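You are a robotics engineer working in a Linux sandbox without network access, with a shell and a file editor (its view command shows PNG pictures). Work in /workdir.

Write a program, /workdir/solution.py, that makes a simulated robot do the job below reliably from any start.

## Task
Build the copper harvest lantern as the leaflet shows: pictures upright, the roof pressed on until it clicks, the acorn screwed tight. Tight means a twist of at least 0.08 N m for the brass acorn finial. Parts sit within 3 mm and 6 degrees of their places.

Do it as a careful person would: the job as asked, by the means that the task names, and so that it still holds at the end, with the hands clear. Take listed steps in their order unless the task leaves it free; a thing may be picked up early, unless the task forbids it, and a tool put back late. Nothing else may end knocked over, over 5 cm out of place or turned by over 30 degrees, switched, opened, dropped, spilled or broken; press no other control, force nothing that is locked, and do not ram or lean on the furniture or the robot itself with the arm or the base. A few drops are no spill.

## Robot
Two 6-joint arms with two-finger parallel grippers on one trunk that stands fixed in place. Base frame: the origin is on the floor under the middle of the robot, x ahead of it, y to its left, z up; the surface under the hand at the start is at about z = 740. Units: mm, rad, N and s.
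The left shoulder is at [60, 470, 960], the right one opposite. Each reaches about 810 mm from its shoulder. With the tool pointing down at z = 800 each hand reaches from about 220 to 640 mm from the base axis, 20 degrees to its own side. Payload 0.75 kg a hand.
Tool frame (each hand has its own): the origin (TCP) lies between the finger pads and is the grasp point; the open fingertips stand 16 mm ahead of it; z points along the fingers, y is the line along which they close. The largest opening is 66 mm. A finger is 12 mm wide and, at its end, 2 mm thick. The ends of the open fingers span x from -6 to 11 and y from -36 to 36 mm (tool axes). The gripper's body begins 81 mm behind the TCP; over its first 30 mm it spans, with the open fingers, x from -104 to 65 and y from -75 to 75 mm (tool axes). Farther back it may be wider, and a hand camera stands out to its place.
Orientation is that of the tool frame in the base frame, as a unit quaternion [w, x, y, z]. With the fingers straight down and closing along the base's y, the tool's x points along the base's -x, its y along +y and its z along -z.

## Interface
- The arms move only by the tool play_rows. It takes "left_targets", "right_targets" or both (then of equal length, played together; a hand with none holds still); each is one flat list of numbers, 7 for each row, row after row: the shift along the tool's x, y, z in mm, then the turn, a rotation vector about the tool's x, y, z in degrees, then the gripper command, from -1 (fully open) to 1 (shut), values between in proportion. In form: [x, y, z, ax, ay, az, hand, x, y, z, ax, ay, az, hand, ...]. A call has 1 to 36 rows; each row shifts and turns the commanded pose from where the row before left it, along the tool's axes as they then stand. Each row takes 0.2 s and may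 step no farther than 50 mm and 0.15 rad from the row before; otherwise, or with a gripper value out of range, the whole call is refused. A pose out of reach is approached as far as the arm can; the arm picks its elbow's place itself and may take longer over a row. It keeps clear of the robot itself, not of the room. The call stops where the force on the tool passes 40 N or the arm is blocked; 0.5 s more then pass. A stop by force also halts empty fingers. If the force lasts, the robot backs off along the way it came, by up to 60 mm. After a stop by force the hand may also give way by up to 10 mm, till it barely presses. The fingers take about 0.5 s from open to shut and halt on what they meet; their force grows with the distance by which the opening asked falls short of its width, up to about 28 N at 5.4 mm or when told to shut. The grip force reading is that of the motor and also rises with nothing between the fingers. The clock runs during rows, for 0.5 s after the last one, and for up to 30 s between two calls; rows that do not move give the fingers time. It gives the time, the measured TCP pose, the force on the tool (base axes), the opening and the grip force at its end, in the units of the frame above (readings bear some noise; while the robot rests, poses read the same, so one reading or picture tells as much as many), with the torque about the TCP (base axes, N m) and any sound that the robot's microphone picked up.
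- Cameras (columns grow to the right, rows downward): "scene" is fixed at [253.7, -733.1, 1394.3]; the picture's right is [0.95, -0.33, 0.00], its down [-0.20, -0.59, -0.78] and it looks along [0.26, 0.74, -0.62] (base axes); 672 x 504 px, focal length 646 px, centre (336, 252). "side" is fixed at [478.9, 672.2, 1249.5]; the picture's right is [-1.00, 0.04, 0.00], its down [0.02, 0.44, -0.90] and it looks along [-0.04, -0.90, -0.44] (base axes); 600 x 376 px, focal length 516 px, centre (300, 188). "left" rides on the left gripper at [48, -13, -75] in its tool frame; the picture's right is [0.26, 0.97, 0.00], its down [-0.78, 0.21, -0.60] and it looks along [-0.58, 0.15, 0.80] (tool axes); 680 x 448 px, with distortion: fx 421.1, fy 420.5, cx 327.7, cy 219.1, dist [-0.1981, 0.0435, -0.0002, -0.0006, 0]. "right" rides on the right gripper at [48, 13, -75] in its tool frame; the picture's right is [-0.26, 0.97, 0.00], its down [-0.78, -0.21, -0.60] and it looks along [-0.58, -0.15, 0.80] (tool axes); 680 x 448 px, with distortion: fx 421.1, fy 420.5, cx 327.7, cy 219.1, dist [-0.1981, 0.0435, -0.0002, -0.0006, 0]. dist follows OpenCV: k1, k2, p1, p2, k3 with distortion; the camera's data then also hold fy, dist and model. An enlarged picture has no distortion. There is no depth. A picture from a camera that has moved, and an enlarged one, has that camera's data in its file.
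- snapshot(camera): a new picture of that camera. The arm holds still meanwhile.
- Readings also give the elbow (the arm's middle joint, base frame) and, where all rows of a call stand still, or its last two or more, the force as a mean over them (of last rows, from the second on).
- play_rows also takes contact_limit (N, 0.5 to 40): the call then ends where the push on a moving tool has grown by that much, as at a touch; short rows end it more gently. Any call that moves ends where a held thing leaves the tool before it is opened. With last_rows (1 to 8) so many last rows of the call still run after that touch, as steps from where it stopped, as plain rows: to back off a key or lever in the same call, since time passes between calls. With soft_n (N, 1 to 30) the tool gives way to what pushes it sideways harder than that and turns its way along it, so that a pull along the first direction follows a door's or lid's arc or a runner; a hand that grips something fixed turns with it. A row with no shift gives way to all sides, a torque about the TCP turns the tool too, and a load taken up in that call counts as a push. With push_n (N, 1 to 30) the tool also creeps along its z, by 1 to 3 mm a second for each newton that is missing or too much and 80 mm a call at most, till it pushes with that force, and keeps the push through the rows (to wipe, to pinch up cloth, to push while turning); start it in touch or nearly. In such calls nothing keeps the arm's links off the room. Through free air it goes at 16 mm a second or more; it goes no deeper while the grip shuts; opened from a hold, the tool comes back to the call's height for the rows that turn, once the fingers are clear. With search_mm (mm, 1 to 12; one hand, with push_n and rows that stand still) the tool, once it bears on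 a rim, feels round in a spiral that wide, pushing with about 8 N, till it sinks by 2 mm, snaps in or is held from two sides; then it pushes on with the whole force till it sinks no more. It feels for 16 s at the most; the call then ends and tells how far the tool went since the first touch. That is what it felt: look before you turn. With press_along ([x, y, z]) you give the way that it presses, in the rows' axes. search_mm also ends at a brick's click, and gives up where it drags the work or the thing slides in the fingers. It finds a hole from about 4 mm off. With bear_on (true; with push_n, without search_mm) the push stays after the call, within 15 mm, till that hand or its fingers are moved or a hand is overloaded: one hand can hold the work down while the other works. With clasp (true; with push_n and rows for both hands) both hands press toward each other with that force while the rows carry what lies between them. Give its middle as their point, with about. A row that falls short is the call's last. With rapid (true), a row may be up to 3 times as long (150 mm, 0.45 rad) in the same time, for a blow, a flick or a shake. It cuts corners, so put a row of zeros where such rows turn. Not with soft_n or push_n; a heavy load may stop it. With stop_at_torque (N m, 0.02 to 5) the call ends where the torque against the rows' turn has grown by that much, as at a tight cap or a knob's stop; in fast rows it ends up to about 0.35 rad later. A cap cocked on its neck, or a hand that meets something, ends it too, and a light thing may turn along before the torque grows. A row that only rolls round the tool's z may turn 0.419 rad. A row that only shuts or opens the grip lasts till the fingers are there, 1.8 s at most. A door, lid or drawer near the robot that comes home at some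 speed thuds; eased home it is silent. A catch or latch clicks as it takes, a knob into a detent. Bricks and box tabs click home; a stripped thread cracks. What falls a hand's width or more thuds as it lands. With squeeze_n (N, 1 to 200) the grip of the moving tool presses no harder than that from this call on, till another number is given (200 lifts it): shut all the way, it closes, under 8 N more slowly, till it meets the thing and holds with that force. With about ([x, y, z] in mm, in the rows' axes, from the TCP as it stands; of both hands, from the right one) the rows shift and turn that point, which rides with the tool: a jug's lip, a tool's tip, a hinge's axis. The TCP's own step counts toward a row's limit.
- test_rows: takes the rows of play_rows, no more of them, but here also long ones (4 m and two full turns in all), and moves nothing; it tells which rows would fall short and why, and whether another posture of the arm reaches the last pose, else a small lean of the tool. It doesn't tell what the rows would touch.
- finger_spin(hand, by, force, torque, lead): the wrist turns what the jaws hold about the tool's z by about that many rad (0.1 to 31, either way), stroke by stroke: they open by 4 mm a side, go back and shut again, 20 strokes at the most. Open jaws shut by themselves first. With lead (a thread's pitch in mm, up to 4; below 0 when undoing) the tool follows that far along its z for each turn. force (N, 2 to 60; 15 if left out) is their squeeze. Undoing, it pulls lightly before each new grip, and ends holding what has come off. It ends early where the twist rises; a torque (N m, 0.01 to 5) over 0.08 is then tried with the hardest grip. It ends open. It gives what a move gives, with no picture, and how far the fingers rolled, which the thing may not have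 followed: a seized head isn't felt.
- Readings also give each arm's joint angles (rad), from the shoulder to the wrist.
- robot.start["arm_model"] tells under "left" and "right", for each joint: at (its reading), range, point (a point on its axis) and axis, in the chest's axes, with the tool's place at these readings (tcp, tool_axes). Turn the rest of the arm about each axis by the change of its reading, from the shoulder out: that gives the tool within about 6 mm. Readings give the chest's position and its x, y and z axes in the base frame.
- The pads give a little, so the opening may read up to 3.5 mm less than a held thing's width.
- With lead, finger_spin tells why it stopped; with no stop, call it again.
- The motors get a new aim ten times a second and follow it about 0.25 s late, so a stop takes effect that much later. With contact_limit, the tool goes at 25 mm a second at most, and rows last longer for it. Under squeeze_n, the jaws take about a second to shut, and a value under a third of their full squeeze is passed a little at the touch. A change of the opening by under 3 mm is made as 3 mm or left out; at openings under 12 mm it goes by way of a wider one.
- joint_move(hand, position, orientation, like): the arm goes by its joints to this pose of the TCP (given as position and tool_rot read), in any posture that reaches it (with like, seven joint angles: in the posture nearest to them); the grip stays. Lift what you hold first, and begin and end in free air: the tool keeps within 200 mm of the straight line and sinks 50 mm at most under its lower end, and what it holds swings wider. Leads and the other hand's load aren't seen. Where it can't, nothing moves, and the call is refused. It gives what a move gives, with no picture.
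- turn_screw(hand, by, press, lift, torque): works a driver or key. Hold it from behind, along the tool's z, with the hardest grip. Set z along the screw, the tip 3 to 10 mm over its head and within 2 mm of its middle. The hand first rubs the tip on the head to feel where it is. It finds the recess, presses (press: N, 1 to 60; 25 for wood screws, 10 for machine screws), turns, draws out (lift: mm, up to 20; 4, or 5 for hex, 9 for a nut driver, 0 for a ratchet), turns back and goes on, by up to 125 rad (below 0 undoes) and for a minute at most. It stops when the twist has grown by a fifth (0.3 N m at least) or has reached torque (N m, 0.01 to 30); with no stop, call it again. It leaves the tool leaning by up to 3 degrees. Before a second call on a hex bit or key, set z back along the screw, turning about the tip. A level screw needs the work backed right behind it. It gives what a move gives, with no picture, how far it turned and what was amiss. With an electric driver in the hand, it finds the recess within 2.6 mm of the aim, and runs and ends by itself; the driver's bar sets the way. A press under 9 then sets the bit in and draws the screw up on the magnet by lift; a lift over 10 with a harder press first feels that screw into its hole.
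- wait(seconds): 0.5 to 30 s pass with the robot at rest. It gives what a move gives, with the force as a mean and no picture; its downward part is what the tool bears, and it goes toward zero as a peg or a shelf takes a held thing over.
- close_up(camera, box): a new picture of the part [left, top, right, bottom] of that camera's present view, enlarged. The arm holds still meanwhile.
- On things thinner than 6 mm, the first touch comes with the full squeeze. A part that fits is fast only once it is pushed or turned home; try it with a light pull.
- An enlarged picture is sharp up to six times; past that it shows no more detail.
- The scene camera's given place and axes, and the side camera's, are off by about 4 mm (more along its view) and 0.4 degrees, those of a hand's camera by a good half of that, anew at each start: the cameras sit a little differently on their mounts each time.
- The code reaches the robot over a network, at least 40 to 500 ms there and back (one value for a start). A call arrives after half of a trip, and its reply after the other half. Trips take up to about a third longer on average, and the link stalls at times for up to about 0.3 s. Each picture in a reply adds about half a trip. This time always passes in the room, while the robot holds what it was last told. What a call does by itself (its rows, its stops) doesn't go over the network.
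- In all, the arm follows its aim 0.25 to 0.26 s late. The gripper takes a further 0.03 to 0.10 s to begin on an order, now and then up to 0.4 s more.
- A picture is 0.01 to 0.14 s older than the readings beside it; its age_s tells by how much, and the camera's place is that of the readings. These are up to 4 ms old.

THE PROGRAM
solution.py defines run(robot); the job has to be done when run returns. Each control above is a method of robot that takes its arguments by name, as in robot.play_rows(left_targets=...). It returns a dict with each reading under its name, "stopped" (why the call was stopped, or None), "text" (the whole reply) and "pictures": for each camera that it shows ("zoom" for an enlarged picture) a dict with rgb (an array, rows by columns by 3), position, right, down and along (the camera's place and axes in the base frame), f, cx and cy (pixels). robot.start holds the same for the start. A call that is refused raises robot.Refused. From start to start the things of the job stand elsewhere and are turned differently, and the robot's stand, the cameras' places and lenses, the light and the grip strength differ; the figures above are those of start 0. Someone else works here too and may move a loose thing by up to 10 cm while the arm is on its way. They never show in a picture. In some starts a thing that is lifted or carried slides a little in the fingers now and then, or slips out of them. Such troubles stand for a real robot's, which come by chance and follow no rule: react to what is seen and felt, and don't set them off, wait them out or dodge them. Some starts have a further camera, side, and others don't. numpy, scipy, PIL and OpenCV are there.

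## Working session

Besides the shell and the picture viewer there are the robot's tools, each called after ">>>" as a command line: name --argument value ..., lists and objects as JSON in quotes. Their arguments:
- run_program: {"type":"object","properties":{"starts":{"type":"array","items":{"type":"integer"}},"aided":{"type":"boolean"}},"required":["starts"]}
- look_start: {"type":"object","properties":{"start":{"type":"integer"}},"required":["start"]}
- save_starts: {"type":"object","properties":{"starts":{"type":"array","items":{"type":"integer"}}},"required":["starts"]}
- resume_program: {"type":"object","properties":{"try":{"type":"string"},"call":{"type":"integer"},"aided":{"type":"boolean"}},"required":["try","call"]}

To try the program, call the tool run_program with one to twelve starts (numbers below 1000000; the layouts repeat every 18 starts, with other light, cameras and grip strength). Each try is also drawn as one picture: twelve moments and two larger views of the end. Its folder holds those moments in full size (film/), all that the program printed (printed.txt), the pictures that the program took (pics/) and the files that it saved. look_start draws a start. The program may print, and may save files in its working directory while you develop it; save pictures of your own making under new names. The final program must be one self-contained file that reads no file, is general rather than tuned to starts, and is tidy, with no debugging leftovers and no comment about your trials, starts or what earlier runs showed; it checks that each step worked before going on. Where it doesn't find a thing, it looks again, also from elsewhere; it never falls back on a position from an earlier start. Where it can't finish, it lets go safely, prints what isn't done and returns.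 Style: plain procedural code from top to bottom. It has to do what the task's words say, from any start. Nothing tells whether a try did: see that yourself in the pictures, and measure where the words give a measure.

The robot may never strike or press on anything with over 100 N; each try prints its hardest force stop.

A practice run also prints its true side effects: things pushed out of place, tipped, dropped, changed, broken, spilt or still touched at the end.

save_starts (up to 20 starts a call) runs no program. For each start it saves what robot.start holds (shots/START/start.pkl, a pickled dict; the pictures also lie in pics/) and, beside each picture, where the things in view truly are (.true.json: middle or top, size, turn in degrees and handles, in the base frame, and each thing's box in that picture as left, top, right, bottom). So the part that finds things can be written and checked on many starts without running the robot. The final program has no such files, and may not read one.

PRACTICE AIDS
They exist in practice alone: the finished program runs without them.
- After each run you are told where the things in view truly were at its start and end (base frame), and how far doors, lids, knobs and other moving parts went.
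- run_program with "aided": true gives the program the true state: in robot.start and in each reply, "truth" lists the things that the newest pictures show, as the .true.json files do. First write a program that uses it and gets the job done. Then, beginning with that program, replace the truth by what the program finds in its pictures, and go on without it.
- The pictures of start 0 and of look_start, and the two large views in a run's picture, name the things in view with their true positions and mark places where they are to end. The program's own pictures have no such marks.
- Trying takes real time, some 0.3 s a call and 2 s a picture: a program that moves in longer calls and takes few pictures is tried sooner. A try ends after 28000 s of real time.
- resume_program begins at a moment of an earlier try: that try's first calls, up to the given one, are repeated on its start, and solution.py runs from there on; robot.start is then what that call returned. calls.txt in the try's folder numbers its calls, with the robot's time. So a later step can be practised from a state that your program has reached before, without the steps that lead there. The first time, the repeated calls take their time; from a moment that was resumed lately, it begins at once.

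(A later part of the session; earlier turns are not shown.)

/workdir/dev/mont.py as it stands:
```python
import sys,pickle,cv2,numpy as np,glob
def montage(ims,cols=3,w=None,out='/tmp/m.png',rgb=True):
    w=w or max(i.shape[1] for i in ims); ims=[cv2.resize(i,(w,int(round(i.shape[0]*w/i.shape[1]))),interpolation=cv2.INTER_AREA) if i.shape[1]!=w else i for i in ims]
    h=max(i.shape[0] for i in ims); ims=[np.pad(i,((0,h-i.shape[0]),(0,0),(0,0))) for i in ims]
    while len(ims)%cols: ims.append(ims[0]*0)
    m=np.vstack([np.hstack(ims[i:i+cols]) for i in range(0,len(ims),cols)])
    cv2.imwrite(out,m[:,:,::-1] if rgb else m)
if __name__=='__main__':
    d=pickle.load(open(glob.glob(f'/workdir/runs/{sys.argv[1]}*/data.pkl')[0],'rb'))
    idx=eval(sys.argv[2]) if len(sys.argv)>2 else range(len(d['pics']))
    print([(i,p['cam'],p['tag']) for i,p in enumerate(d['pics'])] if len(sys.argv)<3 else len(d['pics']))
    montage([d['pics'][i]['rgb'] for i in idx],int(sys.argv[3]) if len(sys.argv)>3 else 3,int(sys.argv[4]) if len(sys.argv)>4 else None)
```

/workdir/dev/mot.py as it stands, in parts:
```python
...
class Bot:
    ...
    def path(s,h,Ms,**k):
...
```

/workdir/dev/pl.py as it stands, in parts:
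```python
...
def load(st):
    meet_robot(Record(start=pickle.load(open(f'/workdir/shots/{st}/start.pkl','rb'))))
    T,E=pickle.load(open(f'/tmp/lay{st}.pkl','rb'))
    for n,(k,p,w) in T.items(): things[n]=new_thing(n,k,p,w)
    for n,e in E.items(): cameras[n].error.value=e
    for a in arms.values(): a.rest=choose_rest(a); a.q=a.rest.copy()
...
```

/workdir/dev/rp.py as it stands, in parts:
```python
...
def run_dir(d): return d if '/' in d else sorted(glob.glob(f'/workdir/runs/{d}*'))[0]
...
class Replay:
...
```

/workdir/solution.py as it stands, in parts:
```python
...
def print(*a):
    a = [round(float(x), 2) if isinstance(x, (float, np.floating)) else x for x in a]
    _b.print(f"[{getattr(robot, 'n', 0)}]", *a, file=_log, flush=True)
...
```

View /tmp/m.png

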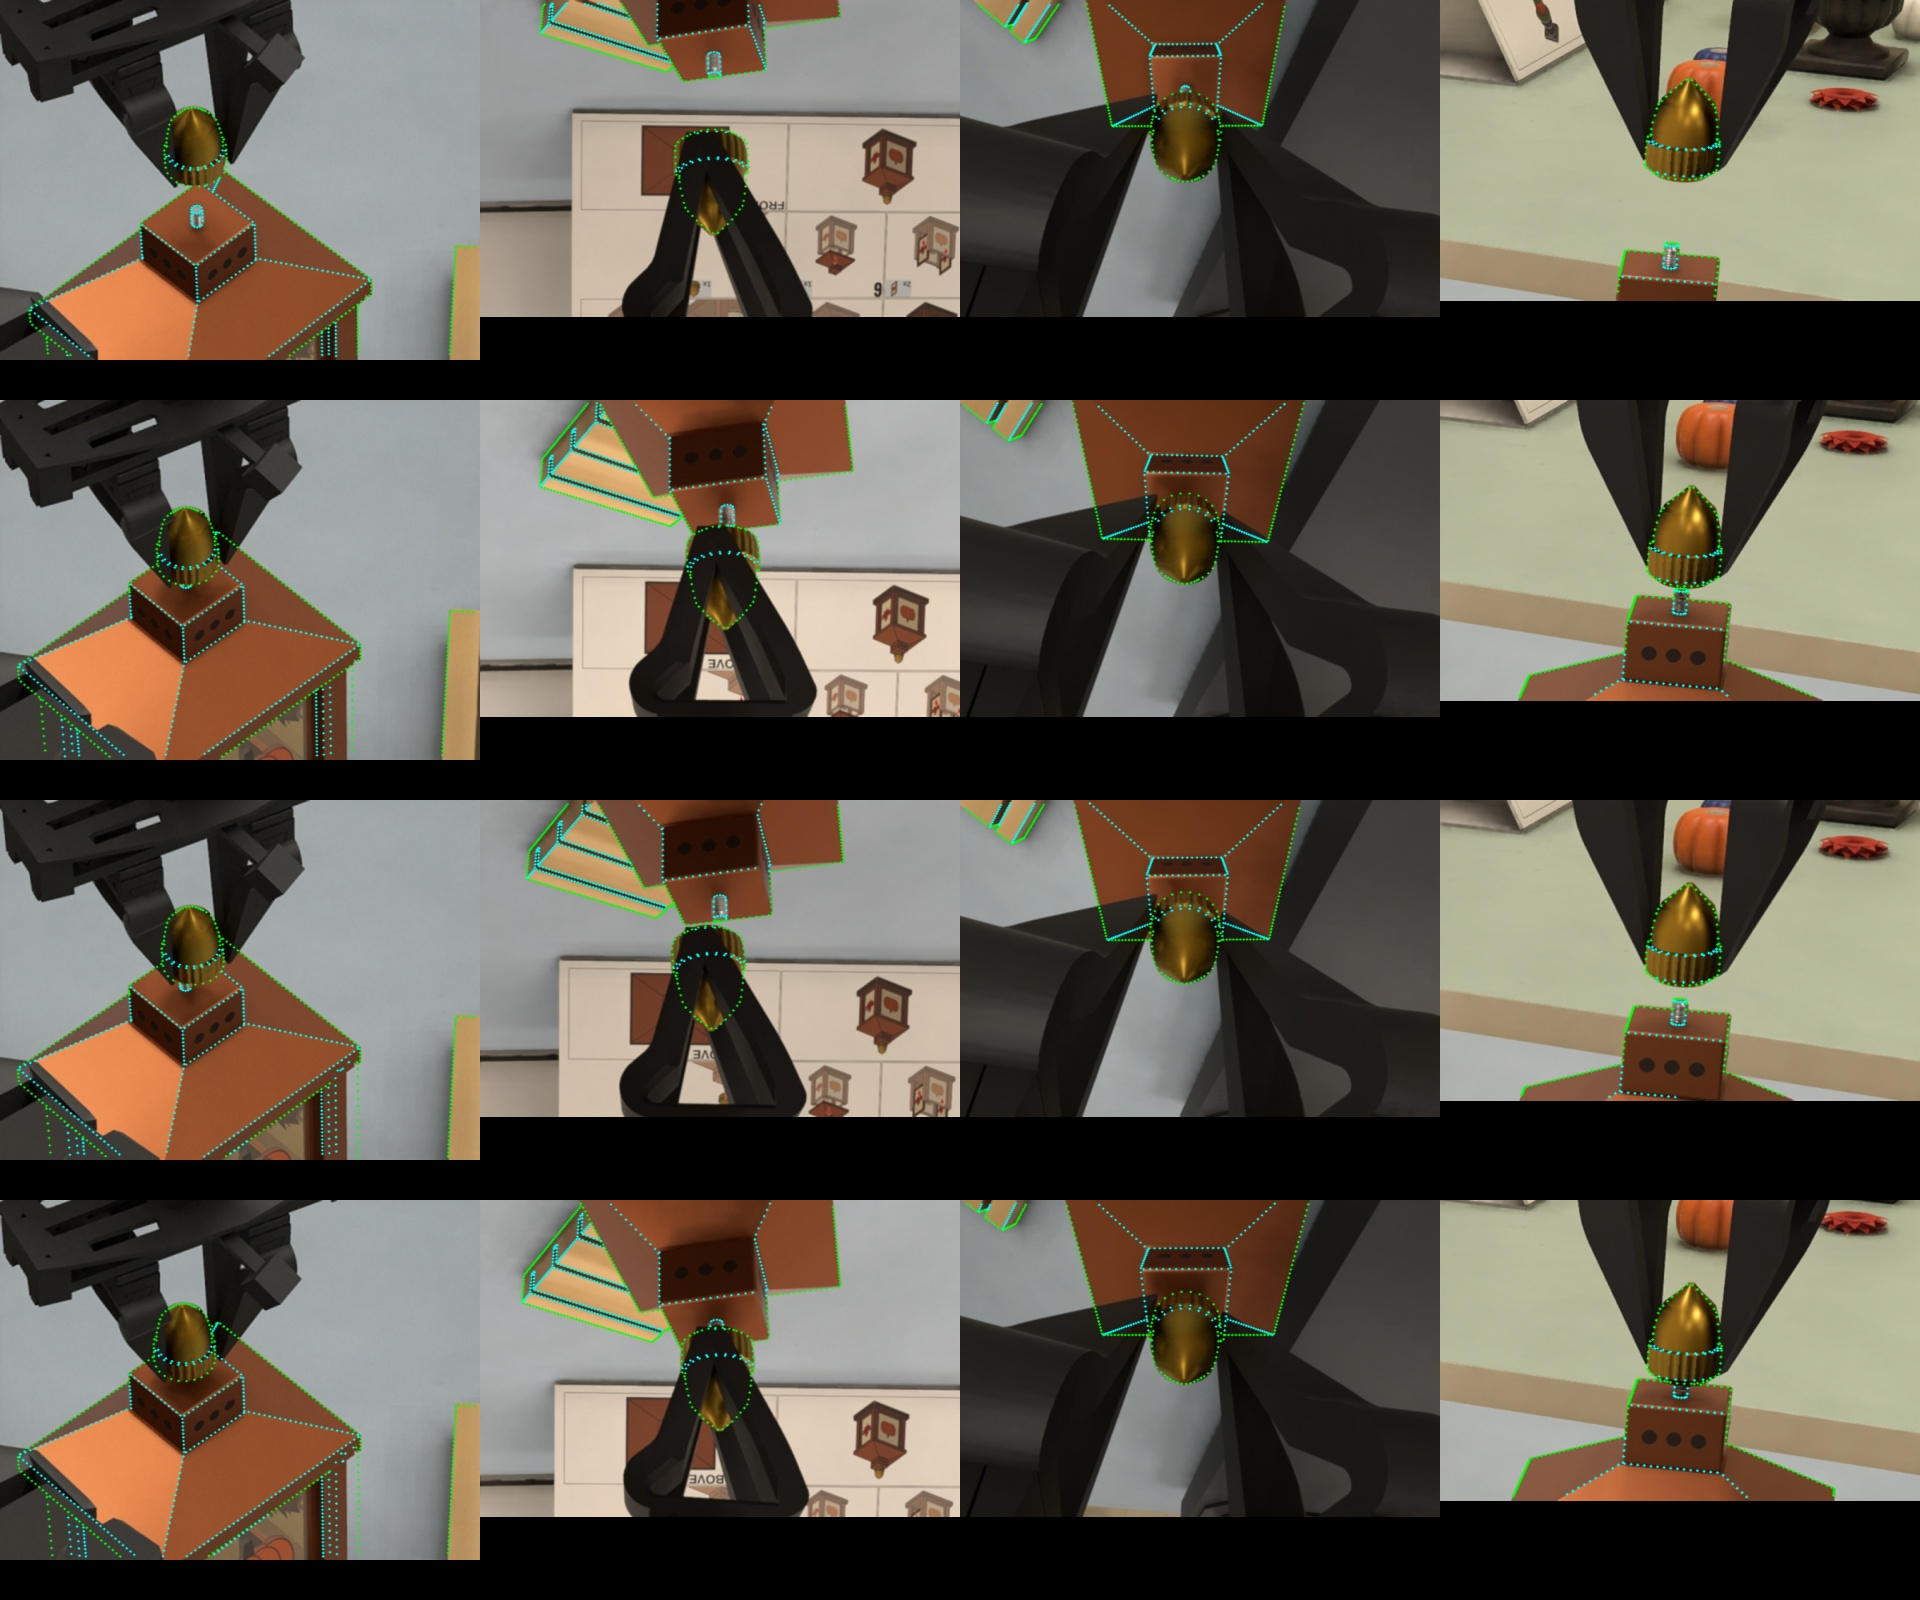

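```bash
cd /workdir && cat > dev/jl.py <<'E'
"""log follow() calls of a run by replay -> /tmp/jl_RUN.pkl (uses the run's own solution.py)"""
import sys,os,pickle; sys.path.insert(0,'/workdir/dev')
import rp, numpy as np
run=sys.argv[1]; d=rp.run_dir(run); os.makedirs(f'/tmp/rep{run}',exist_ok=True); os.chdir(f'/tmp/rep{run}')
S={}; exec(compile(open(d+'/solution.py').read(),'solution.py','exec'),S); L=[]
S['KEEP']=lambda v:None; S['save_state']=lambda *a:None
_f=S['follow']
def follow(arm,path,free=True,**o):
    q0=arm.q.copy(); b=arm.bias.copy(); f=arm.friction.copy(); aim0=S['read_joints'](arm,arm.aim)
    r=_f(arm,path,free,**o)
    way,last=np.zeros(6),q0
    for q in path:
        mv=np.abs(q-last)>0.0007; way,last=np.where(mv,np.sign(q-last),way),np.where(mv,q,last)
    L.append(dict(n=S['robot'].n,arm=arm.name,q0=q0,goal=path[-1],q=arm.q.copy(),way=way,bias=b,fr=f,free=free,rows=len(path),aim0=aim0,
        sag=S['sag'](arm,path[-1])-arm.bias,who=sys._getframe(2).f_code.co_name,load=arm.load and arm.load.kind,stopped=bool(r['stopped'])))
    return r
S['follow']=follow
S['run'](rp.Replay(run)); pickle.dump(L,open(f'/tmp/jl_{run}.pkl','wb')); print(len(L))
E
(python3 dev/jl.py 029_start19 >/dev/null &) ; python3 dev/jl.py 029_start25; cat > /tmp/a.py <<'E'
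import pickle,numpy as np
np.set_printoptions(precision=0,suppress=True,linewidth=200,sign=' ')
L=pickle.load(open('/tmp/jl_029_start25.pkl','rb'))
for l in L:
    if 645<l['n']<700: print(l['n'],l['who'][:6],'want',(l['goal']-l['q0'])[:5]*1e3,'moved',(l['q']-l['q0'])[:5]*1e3,'bias',l['bias'][:3]*1e3,'fr',l['fr'][:5]*1e3,'lead-q',(l['goal']+l['sag']+l['bias']+l['way']*l['fr']-l['q'])[:3]*1e3)
E
python3 /tmp/a.py
```

```text
379
646 bring_ want [ 544.  -38. -432.   -1.  467.] moved [ 547.  -44. -425.   -2.  467.] bias [-5. -5. 12.] fr [  5.  15.   7.   4.   2.] lead-q [ -2.  -8. -12.]
652 line_u want [ -0.  15.  53.  -3. -41.] moved [ -0.  25.  30.  -6. -27.] bias [-6. -2.  9.] fr [  5.  16.   8.   4.   2.] lead-q [ -6. -20.  29.]
653 settle want [  0. -10.  22.   4. -14.] moved [ -1.  -8.  34.   8. -21.] bias [-6. -7. 19.] fr [  5.  14.  11.   4.   4.] lead-q [ -5. -48.   8.]
654 settle want [  1.  -2. -12.  -4.   8.] moved [ -1.  -2. -27.  -5.  14.] bias [-6. -8. 13.] fr [  5.  15.   9.   3.   3.] lead-q [  1. -48.   8.]
655 settle want [ 3. -1. 15.  1. -6.] moved [ 2.  2.  9.  1. -6.] bias [-5. -9. 20.] fr [  5.  15.   7.   3.   2.] lead-q [  1. -35.  23.]
656 settle want [ 1. -2.  6. -0. -0.] moved [ 0.  0. 18.  3. -9.] bias [-4. -9. 23.] fr [  5.  15.   8.   3.   2.] lead-q [  2. -50.   8.]
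657 settle want [  1.  -3. -13.  -3.   8.] moved [  1.  -8. -13.  -3.  11.] bias [ -4. -10.  16.] fr [  5.  15.   6.   3.   2.] lead-q [  1. -44.   1.]
658 settle want [-0.  5.  1.  0. -2.] moved [ -0.   3.   6.  -0. -11.] bias [-4. -7. 17.] fr [  5.  14.   6.   3.   2.] lead-q [ -4. -14.   1.]
663 line_u want [  0.   5. -10.  -1.  18.] moved [-1.  5. -7. -1. 15.] bias [-4. -6. 17.] fr [  5.  15.   6.   3.   1.] lead-q [ -3. -15.  -2.]
664 settle want [ 1.  0. -3. -0.  3.] moved [ 0. -0. -5.  3.  1.] bias [-4. -6. 15.] fr [  5.  15.   6.   3.   2.] lead-q [  2. -30.   1.]
665 settle want [ 1.  0.  2. -3.  3.] moved [ 0. -0. 19. -1. -9.] bias [-3. -6. 16.] fr [  6.  15.   6.   3.   2.] lead-q [  3. -30.  -5.]
666 settle want [  1.   0. -17.  -1.  11.] moved [  3.  -0. -18.  -5.  16.] bias [-3. -6.  7.] fr [  6.  15.   3.   3.   4.] lead-q [  1. -29.  -5.]
667 settle want [-2.  1.  1.  4. -5.] moved [-0. -0. -2. -0. -7.] bias [-4. -6.  8.] fr [  5.  15.   3.   2.   3.] lead-q [-11. -29.   1.]
668 settle want [-1.  1.  3.  4.  2.] moved [ -3.   1. -18.   8.  17.] bias [-5. -6.  8.] fr [  6.  15.   3.   3.   3.] lead-q [ -8. -30.  22.]
669 settle want [  2.  -0.  21.  -4. -15.] moved [ 0. -0.  9.  0. -2.] bias [-4. -6. 18.] fr [  5.  15.   6.   2.   1.] lead-q [  3. -30.  27.]
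674 line_u want [  8.  17. -19. -22.  39.] moved [  6.  23. -22. -20.  37.] bias [-3. -6. 24.] fr [  6.  15.   8.   3.   3.] lead-q [  5. -21.   9.]
675 settle want [ 2. -6.  3. -2.  2.] moved [ 1. -1. 13. -2. -8.] bias [-2. -9. 25.] fr [  6.  14.   8.   3.   3.] lead-q [  5. -52.  14.]
676 settle want [  1.  -5. -10.   0.  10.] moved [ 3. -0. -9. -7.  8.] bias [ -1. -11.  21.] fr [  6.  15.   6.   3.   5.] lead-q [  3. -55.   4.]
677 settle want [-2. -5. -1.  7.  3.] moved [ -4. -13.  -1.   2.   6.] bias [ -2. -13.  20.] fr [  6.  15.   6.   3.   5.] lead-q [ -7. -45.   4.]
678 settle want [ 1.  9. -0.  6. -3.] moved [ 3. 10. -7.  6. -2.] bias [-2. -9. 20.] fr [  6.  14.   6.   4.   5.] lead-q [  3. -20.  17.]
679 settle want [-1. -1.  7.  0. -1.] moved [-1. -2. -1. -2.  3.] bias [ -2. -10.  20.] fr [  5.  14.   6.   4.   5.] lead-q [ -8. -47.  25.]
680 settle want [-0.  1.  8.  2. -3.] moved [ -2.   9.  11.   5. -13.] bias [-2. -9. 24.] fr [  5.  14.   8.   4.   6.] lead-q [ -1. -28.  19.]
685 lower_ want [  7.  -5.  14. -18. -13.] moved [  6. -11.  20. -15. -15.] bias [ -2. -13.  23.] fr [  5.  13.   7.   4.   4.] lead-q [  4. -44.  14.]
688 let_go want [ 0.  0.  0.  0.  0.] moved [-0. -0. -0. -0.  3.] bias [ -2. -13.  23.] fr [  5.  13.   7.   4.   4.] lead-q [ -2. -38.  13.]
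693 settle want [ -16.  -69.  122.   38. -120.] moved [ -15.  -72.  127.   36. -117.] bias [ -2. -13.  23.] fr [  5.  13.   7.   4.   4.] lead-q [ -9. -47.  15.]
694 settle want [-1.  3. -5.  2. -2.] moved [ -4.   3. -10.   7.   2.] bias [ -3. -12.  20.] fr [  6.  12.   7.   4.   5.] lead-q [ -6. -23.   9.]
695 settle want [ 3.  0.  5. -5. -4.] moved [ 4.  0.  0. -9.  4.] bias [ -2. -12.  23.] fr [  5.  12.   6.   3.   5.] lead-q [  2. -36.  24.]
696 settle want [-1. -0.  5.  4. -8.] moved [-0.  0. -1.  5. -7.] bias [ -2. -12.  25.] fr [  5.  12.   7.   3.   6.] lead-q [ -8. -36.  28.]
697 settle want [-1. -0.  6. -1. -1.] moved [-0.  0.  3. -2. -1.] bias [ -3. -12.  28.] fr [  5.  12.   7.   3.   6.] lead-q [ -9. -36.  29.]
698 settle want [-1. -0.  3.  1. -0.] moved [-1. -0.  7. -2.  2.] bias [ -3. -12.  30.] fr [  5.  12.   8.   2.   6.] lead-q [ -9. -35.  24.]
```

```bash
cd /workdir && wc -l src/*.py && ls dev runs | head -120
```

```text
   90 src/10_geometry.py
  239 src/20_arms.py
  167 src/30_shapes.py
  398 src/40_vision.py
  177 src/50_clearance.py
  140 src/60_survey.py
  272 src/70_plans.py
  202 src/75_tracking.py
  151 src/80_handling.py
  347 src/90_job.py
 2183 total
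dev:
__pycache__
ba.py
build.py
cal2.pkl
cal5.pkl
case.py
cases_old.py
d2.py
d3.py
d4.py
d5.py
d6.py
dbg.py
ed.py
ev.py
fit3.pkl
fits.py
hooks.py
jl.py
keep.py
kin.py
lay
lay.py
mont.py
mot.py
o2.txt
o5.txt
pl.py
pl2.py
pl3.py
refine.py
replay.py
rp.py
seat.py
sh.py
shapes.py
st.py
sum.sh
sv.py
sym.py
t1.py
t10.py
t2.py
t3.py
t4.py
t5.py
t6.py
t7.py
t8.py
t9.py
vis.py
x_a.py
x_b.py
x_frame.py
x_survey.py

runs:
002_start16
003_start16
004_start3
005_start3
006_start2
006_start5
007_start2
008_start2
008_start3
009_start2
009_start3
010_start2
010_start3
011_start2
012_start0
012_start1
012_start2
012_start3
012_start4
012_start5
012_start6
012_start7
012_start8
013_start10
013_start11
013_start12
013_start13
013_start14
013_start15
013_start16
013_start17
013_start9
014_start0
014_start3
015_start10
015_start3
015_start5
015_start6
016_start0
017_start0
018_start0
019_start0
020_start0
021_start0
022_start0
023_start0
024_start0
025_start1
025_start2
026_start1
026_start3
026_start4
026_start5
027_start5
028_start0
028_start10
028_start11
028_start12
028_start13
028_start14
028_start2
028_start3
```

```bash
cd /workdir && cat src/00* src/10* src/20* 2>/dev/null
```

```text
"""Builds the copper harvest lantern: candle, berry ring, four panes, roof and acorn.

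The program finds the parts by fitting their shapes to the edges in its pictures, calibrates both
arms against those parts, and then sets each part in place while the other hand's camera watches.
Lengths are in mm and angles in rad. A pose is a 4 x 4 matrix in the base frame.
"""
from itertools import product
from types import SimpleNamespace as Record

import cv2
import numpy as np
from scipy import ndimage
from scipy.spatial import ConvexHull
from scipy.spatial.transform import Rotation

TABLE = 740.0
SIGNS = (1, -1)


class Trouble(Exception):
    """A step did not work out as planned."""


# ---------------------------------------------------------------- poses

def pose(position=(0, 0, 0), rotation=np.eye(3)):
    result = np.eye(4)
    result[:3, :3] = rotation
    result[:3, 3] = position
    return result


def shift(x=0.0, y=0.0, z=0.0):
    return pose((x, y, z))


def motion(vector):
    """The pose for three shifts and a rotation vector."""
    return pose(vector[:3], cv2.Rodrigues(np.array(vector[3:], float))[0])


def spin(x=0.0, y=0.0, z=0.0):
    return motion((0, 0, 0, x, y, z))


def inverse(a):
    return pose(-a[:3, 3] @ a[:3, :3], a[:3, :3].T)


def between(a, b):
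    """The shifts and the rotation vector that lead from a to b, in the axes of a."""
    step = inverse(a) @ b
    return np.r_[step[:3, 3], Rotation.from_matrix(step[:3, :3]).as_rotvec()]


def carry(a, points):
    return points @ a[:3, :3].T + a[:3, 3]


def length(vectors):
    return np.linalg.norm(vectors, axis=-1)


def dot(a, b):
    return (a * b).sum(-1)


def unit(vectors):
    return vectors / (length(vectors)[..., None] + 1e-12)


def heading(a):
    return np.arctan2(a[1, 0], a[0, 0])


def on_table(x, y, yaw=0.0):
    return shift(x, y, TABLE) @ spin(z=yaw)


def slopes(function, at):
    """The Jacobian of a vector function."""
    here = function(at)
    return np.array([(function(at + 1e-5 * e) - here) / 1e-5 for e in np.eye(len(at))]).T


def unknown(*sigma):
    """Numbers to be estimated, each expected within its sigma of zero."""
    return Record(sigma=np.hstack(sigma).astype(float), value=np.zeros(len(np.hstack(sigma))))


# ---------------------------------------------------------------- arms

UPPER_ARM, FOREARM, HAND, BEND = 305.85, 300.0, 199.75, 0.19595
LOWEST = np.array([-1.6, -1.3, 0.46, -2.6, 0.2, -2.98])
HIGHEST = np.array([1.9, 1.19, 2.9, 2.6, 2.15, 2.98])
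EASE = np.array([0.2, 0.25, 0.55, 0.8, 0.3, 0.6])
FRICTION = np.array([5.0, 12.0, 6.0, 3.0, 3.0, 4.5]) / 1000
JOINTS = [0, 1, 3, 4, 5, 6]
WIDEST = 66.0
HAND_TO_TOOL = spin(y=np.pi / 2)

robot = None
arms = {}
cameras = {}
things = {}
sounds = []
setbacks = []
chance = np.random.default_rng(0)


def links(arm, q):
    """The elbow, the wrist and the tool's pose at these joint readings."""
    upper = spin(z=arm.side * q[0]) @ spin(y=q[1] + BEND)
    elbow = arm.shoulder + UPPER_ARM * upper[:3, 2]
    lower = upper @ spin(y=q[2] - BEND - np.pi / 2)
    wrist = elbow + FOREARM * lower[:3, 0]
    tool = lower @ spin(x=arm.side * q[3]) @ spin(y=q[4]) @ spin(x=arm.side * q[5]) @ HAND_TO_TOOL
    tool[:3, 3] = wrist + HAND * tool[:3, 2]
    return elbow, wrist, tool


def read_joints(arm, tools):
    """The joint readings at which the robot would report a tool pose, or each of a stack of them."""
    x_axis, y_axis, z_axis, position = (tools[..., :3, k] for k in range(4))
    wrist = position - HAND * z_axis - arm.shoulder
    span = np.clip(length(wrist), 20, UPPER_ARM + FOREARM - 0.01)
    turn = np.arctan2(wrist[..., 1], wrist[..., 0])
    lean = (np.arctan2(length(wrist[..., :2]), wrist[..., 2])
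            - np.arccos((UPPER_ARM ** 2 + span ** 2 - FOREARM ** 2) / (2 * UPPER_ARM * span)))
    fold = np.pi - np.arccos((UPPER_ARM ** 2 + FOREARM ** 2 - span ** 2) / (2 * UPPER_ARM * FOREARM))
    ahead = np.stack([np.cos(turn) * np.sin(lean + fold), np.sin(turn) * np.sin(lean + fold), np.cos(lean + fold)], -1)
    aside = np.stack([-np.sin(turn), np.cos(turn), 0 * turn], -1)
    return np.stack([arm.side * turn, lean - BEND, fold + BEND,
                     arm.side * np.arctan2(dot(aside, z_axis), dot(np.cross(aside, ahead), z_axis)),
                     np.arccos(np.clip(dot(ahead, z_axis), -1, 1)),
                     arm.side * np.arctan2(dot(ahead, y_axis), -dot(ahead, x_axis))], -1)


def stand_error(arm, error):
    return pose(arm.shoulder) @ motion(error[:6]) @ pose(-arm.shoulder)


def tool_pose(arm, q=None, error=None):
    """Where the tool truly is, given the calibrated errors of the stand and the joints."""
    error = arm.error.value if error is None else error
    return stand_error(arm, error) @ links(arm, (arm.q if q is None else q) + error[6:12])[2]


def joints_for(arm, tools):
    """The joint readings at which the tool truly has each of these poses."""
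    error = arm.error.value
    return read_joints(arm, inverse(stand_error(arm, error)) @ tools) - error[6:12]


def strain(q):
    """How awkward each posture is: 0 at ease, a few near a limit, infinite out of reach."""
    room = np.minimum(q - LOWEST, HIGHEST - q)
    return np.where(room.min(-1) < 0, np.inf, (np.maximum(0, 1 - room / EASE) ** 2).sum(-1) * 3)


def take_readings(reply):
    """Notes each arm's state. The joint angles are sharpened with the finer position readings."""
    for name, arm in arms.items():
        def places(q):
            elbow, _, tool = links(arm, q)
            return np.r_[elbow, tool[:3, 3]]
        q = np.array(reply[name + "_joint angles"])[JOINTS]
        slope = slopes(places, q)
        miss = np.r_[reply[name + "_elbow"], reply[name + "_position"]] - places(q)
        arm.q = q + np.linalg.solve(slope.T @ slope + (0.1 / 0.0012) ** 2 * np.eye(6), slope.T @ miss)
        arm.opening = reply[name + "_gripper_width"]
        arm.force, arm.torque = np.array(reply[name + "_contact_force"]), np.array(reply[name + "_torque"])
        if arm.load is not None:
            arm.load.pose = tool_pose(arm) @ arm.load.held
    sounds.extend(line for line in reply["text"].splitlines() if line.startswith("heard"))
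    return reply


def sag(arm, q):
    """How far each joint's command has to lie from the angle at which it is to rest."""
    elbow = UPPER_ARM * np.sin(q[1] + BEND)
    forearm = FOREARM * np.sin(q[1] + q[2])
    return arm.bias + np.array([0, -1.8e-5 * (3 * elbow + 2 * forearm), -3.3e-5 * forearm, 0, 0, 0])


def lose_aim(arm):
    """The robot has set its command to where the tool was measured, which is only known roughly."""
    arm.aim, arm.adrift = links(arm, arm.q)[2], True


def regain_aim(arm):
    """Gives the present place as an absolute command, so that rows count from a known pose."""
    x, y, z, w = Rotation.from_matrix(arm.aim[:3, :3]).as_quat().tolist()
    try:
        take_readings(robot.joint_move(hand=arm.name, position=arm.aim[:3, 3].tolist(), orientation=[w, x, y, z],
                                       like=np.insert(arm.q, 2, 0).tolist()))
        arm.adrift = False
    except robot.Refused:
        pass


def play(arm, aims, **options):
    """Commands these tool poses, a row each."""
    rows = []
    for aim in aims:
        step = between(arm.aim, aim)
        parts = int(max(length(step[:3]) / 49, length(step[3:]) / 0.148)) + 1
        for part in range(parts, 0, -1):
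            step = between(arm.aim, aim) / part
            rows.append([*step[:3], *np.degrees(step[3:]), 1 - 2 * arm.asked / WIDEST])
            arm.aim = arm.aim @ motion(step)
    for first in range(0, len(rows), 36):
        targets = {arm.name + "_targets": np.ravel(rows[first:first + 36]).tolist()}
        reply = take_readings(robot.play_rows(**targets, **options))
        if reply["stopped"]:
            lose_aim(arm)
            break
    return reply


def follow(arm, path, free=True, **options):
    """Goes through these joint readings, leading each joint by its friction and its sag.

    At the end the lead is taken off, so that the joints stay put. In free air, what is left of
    the way improves the estimates of friction and sag.
    """
    aims, way, last = [], np.zeros(6), arm.q
    for q in path:
        moving = np.abs(q - last) > 0.0007
        way, last = np.where(moving, np.sign(q - last), way), np.where(moving, q, last)
        aims.append(links(arm, q + sag(arm, q) + way * arm.friction)[2])
    goal = path[-1]
    reply = play(arm, aims + [aims[-1], links(arm, goal + sag(arm, goal))[2]], **options)
    if free and not reply["stopped"]:
        miss = np.clip(goal - arm.q, -0.02, 0.02) * np.abs(way)
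        arm.bias += 0.5 * miss
        arm.friction = np.clip(arm.friction + 0.15 * miss * way, 0.4 * FRICTION, 2 * FRICTION)
    return reply


def shares(size):
    """The shares of a move of so many rows that are done after each row; it ends gently."""
    rows = int(np.ceil(size))
    return np.r_[np.arange(1, rows), rows - 0.35, rows] / rows if size > 0.3 else np.ones(1)


def swing(arm, a, b, pace):
    """Joint readings along the straight way in joint space, at most pace mm apart."""
    tools = [links(arm, a + (b - a) * t)[2] for t in np.linspace(0, 1, 5)]
    steps = np.array([between(p, q) for p, q in zip(tools, tools[1:])])
    size = 4 * max(length(steps[:, :3]).max(), 330 * length(steps[:, 3:]).max()) / pace
    return [a + (b - a) * t for t in shares(size)]


def line(arm, a, b, pace):
    """Joint readings along the straight way between two tool poses, or None if out of reach."""
    step = between(a, b)
    size = max(length(step[:3]), 330 * length(step[3:])) / pace
    path = joints_for(arm, np.array([a @ motion(step * t) for t in shares(size)]))
    if np.isinf(strain(path)).any() or np.abs(np.diff(path, axis=0)).max(initial=0) > 0.6:
        return None
    return list(path)


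def slide(arm, goal, pace=20, **options):
    path = line(arm, tool_pose(arm), goal, pace)
    if path is None:
        raise Trouble(f"the {arm.name} hand cannot reach that far")
    return follow(arm, path, **options)


def settle(arm, goal, within=0.6, ahead=0.0):
    """Corrects the tool until its point this far ahead of the TCP is within so many mm."""
    for _ in range(6):
        miss = between(goal @ shift(z=ahead), tool_pose(arm) @ shift(z=ahead))
        miss_in_room = goal[:3, :3] @ miss[:3]
        if max(length(miss_in_room[:2]), abs(miss_in_room[2]) / 2.5, 45 * length(miss[3:])) < within:
            break
        slide(arm, goal)


def ease_off(arm):
    """Commands the present posture, so that the hand neither pushes nor springs away."""
    return follow(arm, [arm.q], free=False)


def roll(arm, angle, pace=0.145):
    """Turns the tool about its own axis and leaves the other joints alone."""
    return play(arm, [arm.aim @ spin(z=angle * share) for share in shares(abs(angle) / pace)])


def set_jaws(arm, opening, **options):
    arm.asked = float(np.clip(opening, 0, WIDEST))
    return play(arm, [arm.aim] * 2, **options)


def pause(seconds=0.5):
    return take_readings(robot.wait(seconds=seconds))


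def picture_pose(picture):
    axes = np.c_[picture["right"], picture["down"], picture["along"]]
    return pose(picture["position"], Rotation.from_matrix(axes).as_matrix())


def meet_robot(the_robot):
    """Sets up the records of the arms and the cameras from the start readings."""
    global robot
    robot = the_robot
    for table in (arms, cameras, things, sounds):
        table.clear()
    for name, side in (("left", -1), ("right", 1)):
        error = unknown([6] * 3, [0.006] * 3, [0.015, 0.008, 0.008], [0.05] * 3, [3] * 3, [0.004] * 3)
        arms[name] = Record(name=name, side=side, shoulder=np.array([60.0, -470.0 * side, 960.0]), error=error,
                            bias=np.zeros(6), friction=FRICTION.copy(), asked=WIDEST, load=None, table=None)
    take_readings(robot.start)
    for name, picture in robot.start["pictures"].items():
        if name in arms:
            arm = cameras[name] = arms[name]
            tool = links(arm, np.array(robot.start["arm_model"][name]["at"])[JOINTS])[2]
            arm.mount = pose((47.8, 12.8 * arm.side, -75), (inverse(tool) @ picture_pose(picture))[:3, :3])
            arm.offset = pose(picture["position"] - (tool @ arm.mount)[:3, 3])
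            lose_aim(arm)
        else:
            cameras[name] = Record(name=name, error=unknown([6, 6, 10], [0.008] * 3), table=None,
                                   eye=np.array(picture["position"]))
    arms["left"].other, arms["right"].other = arms["right"], arms["left"]
```

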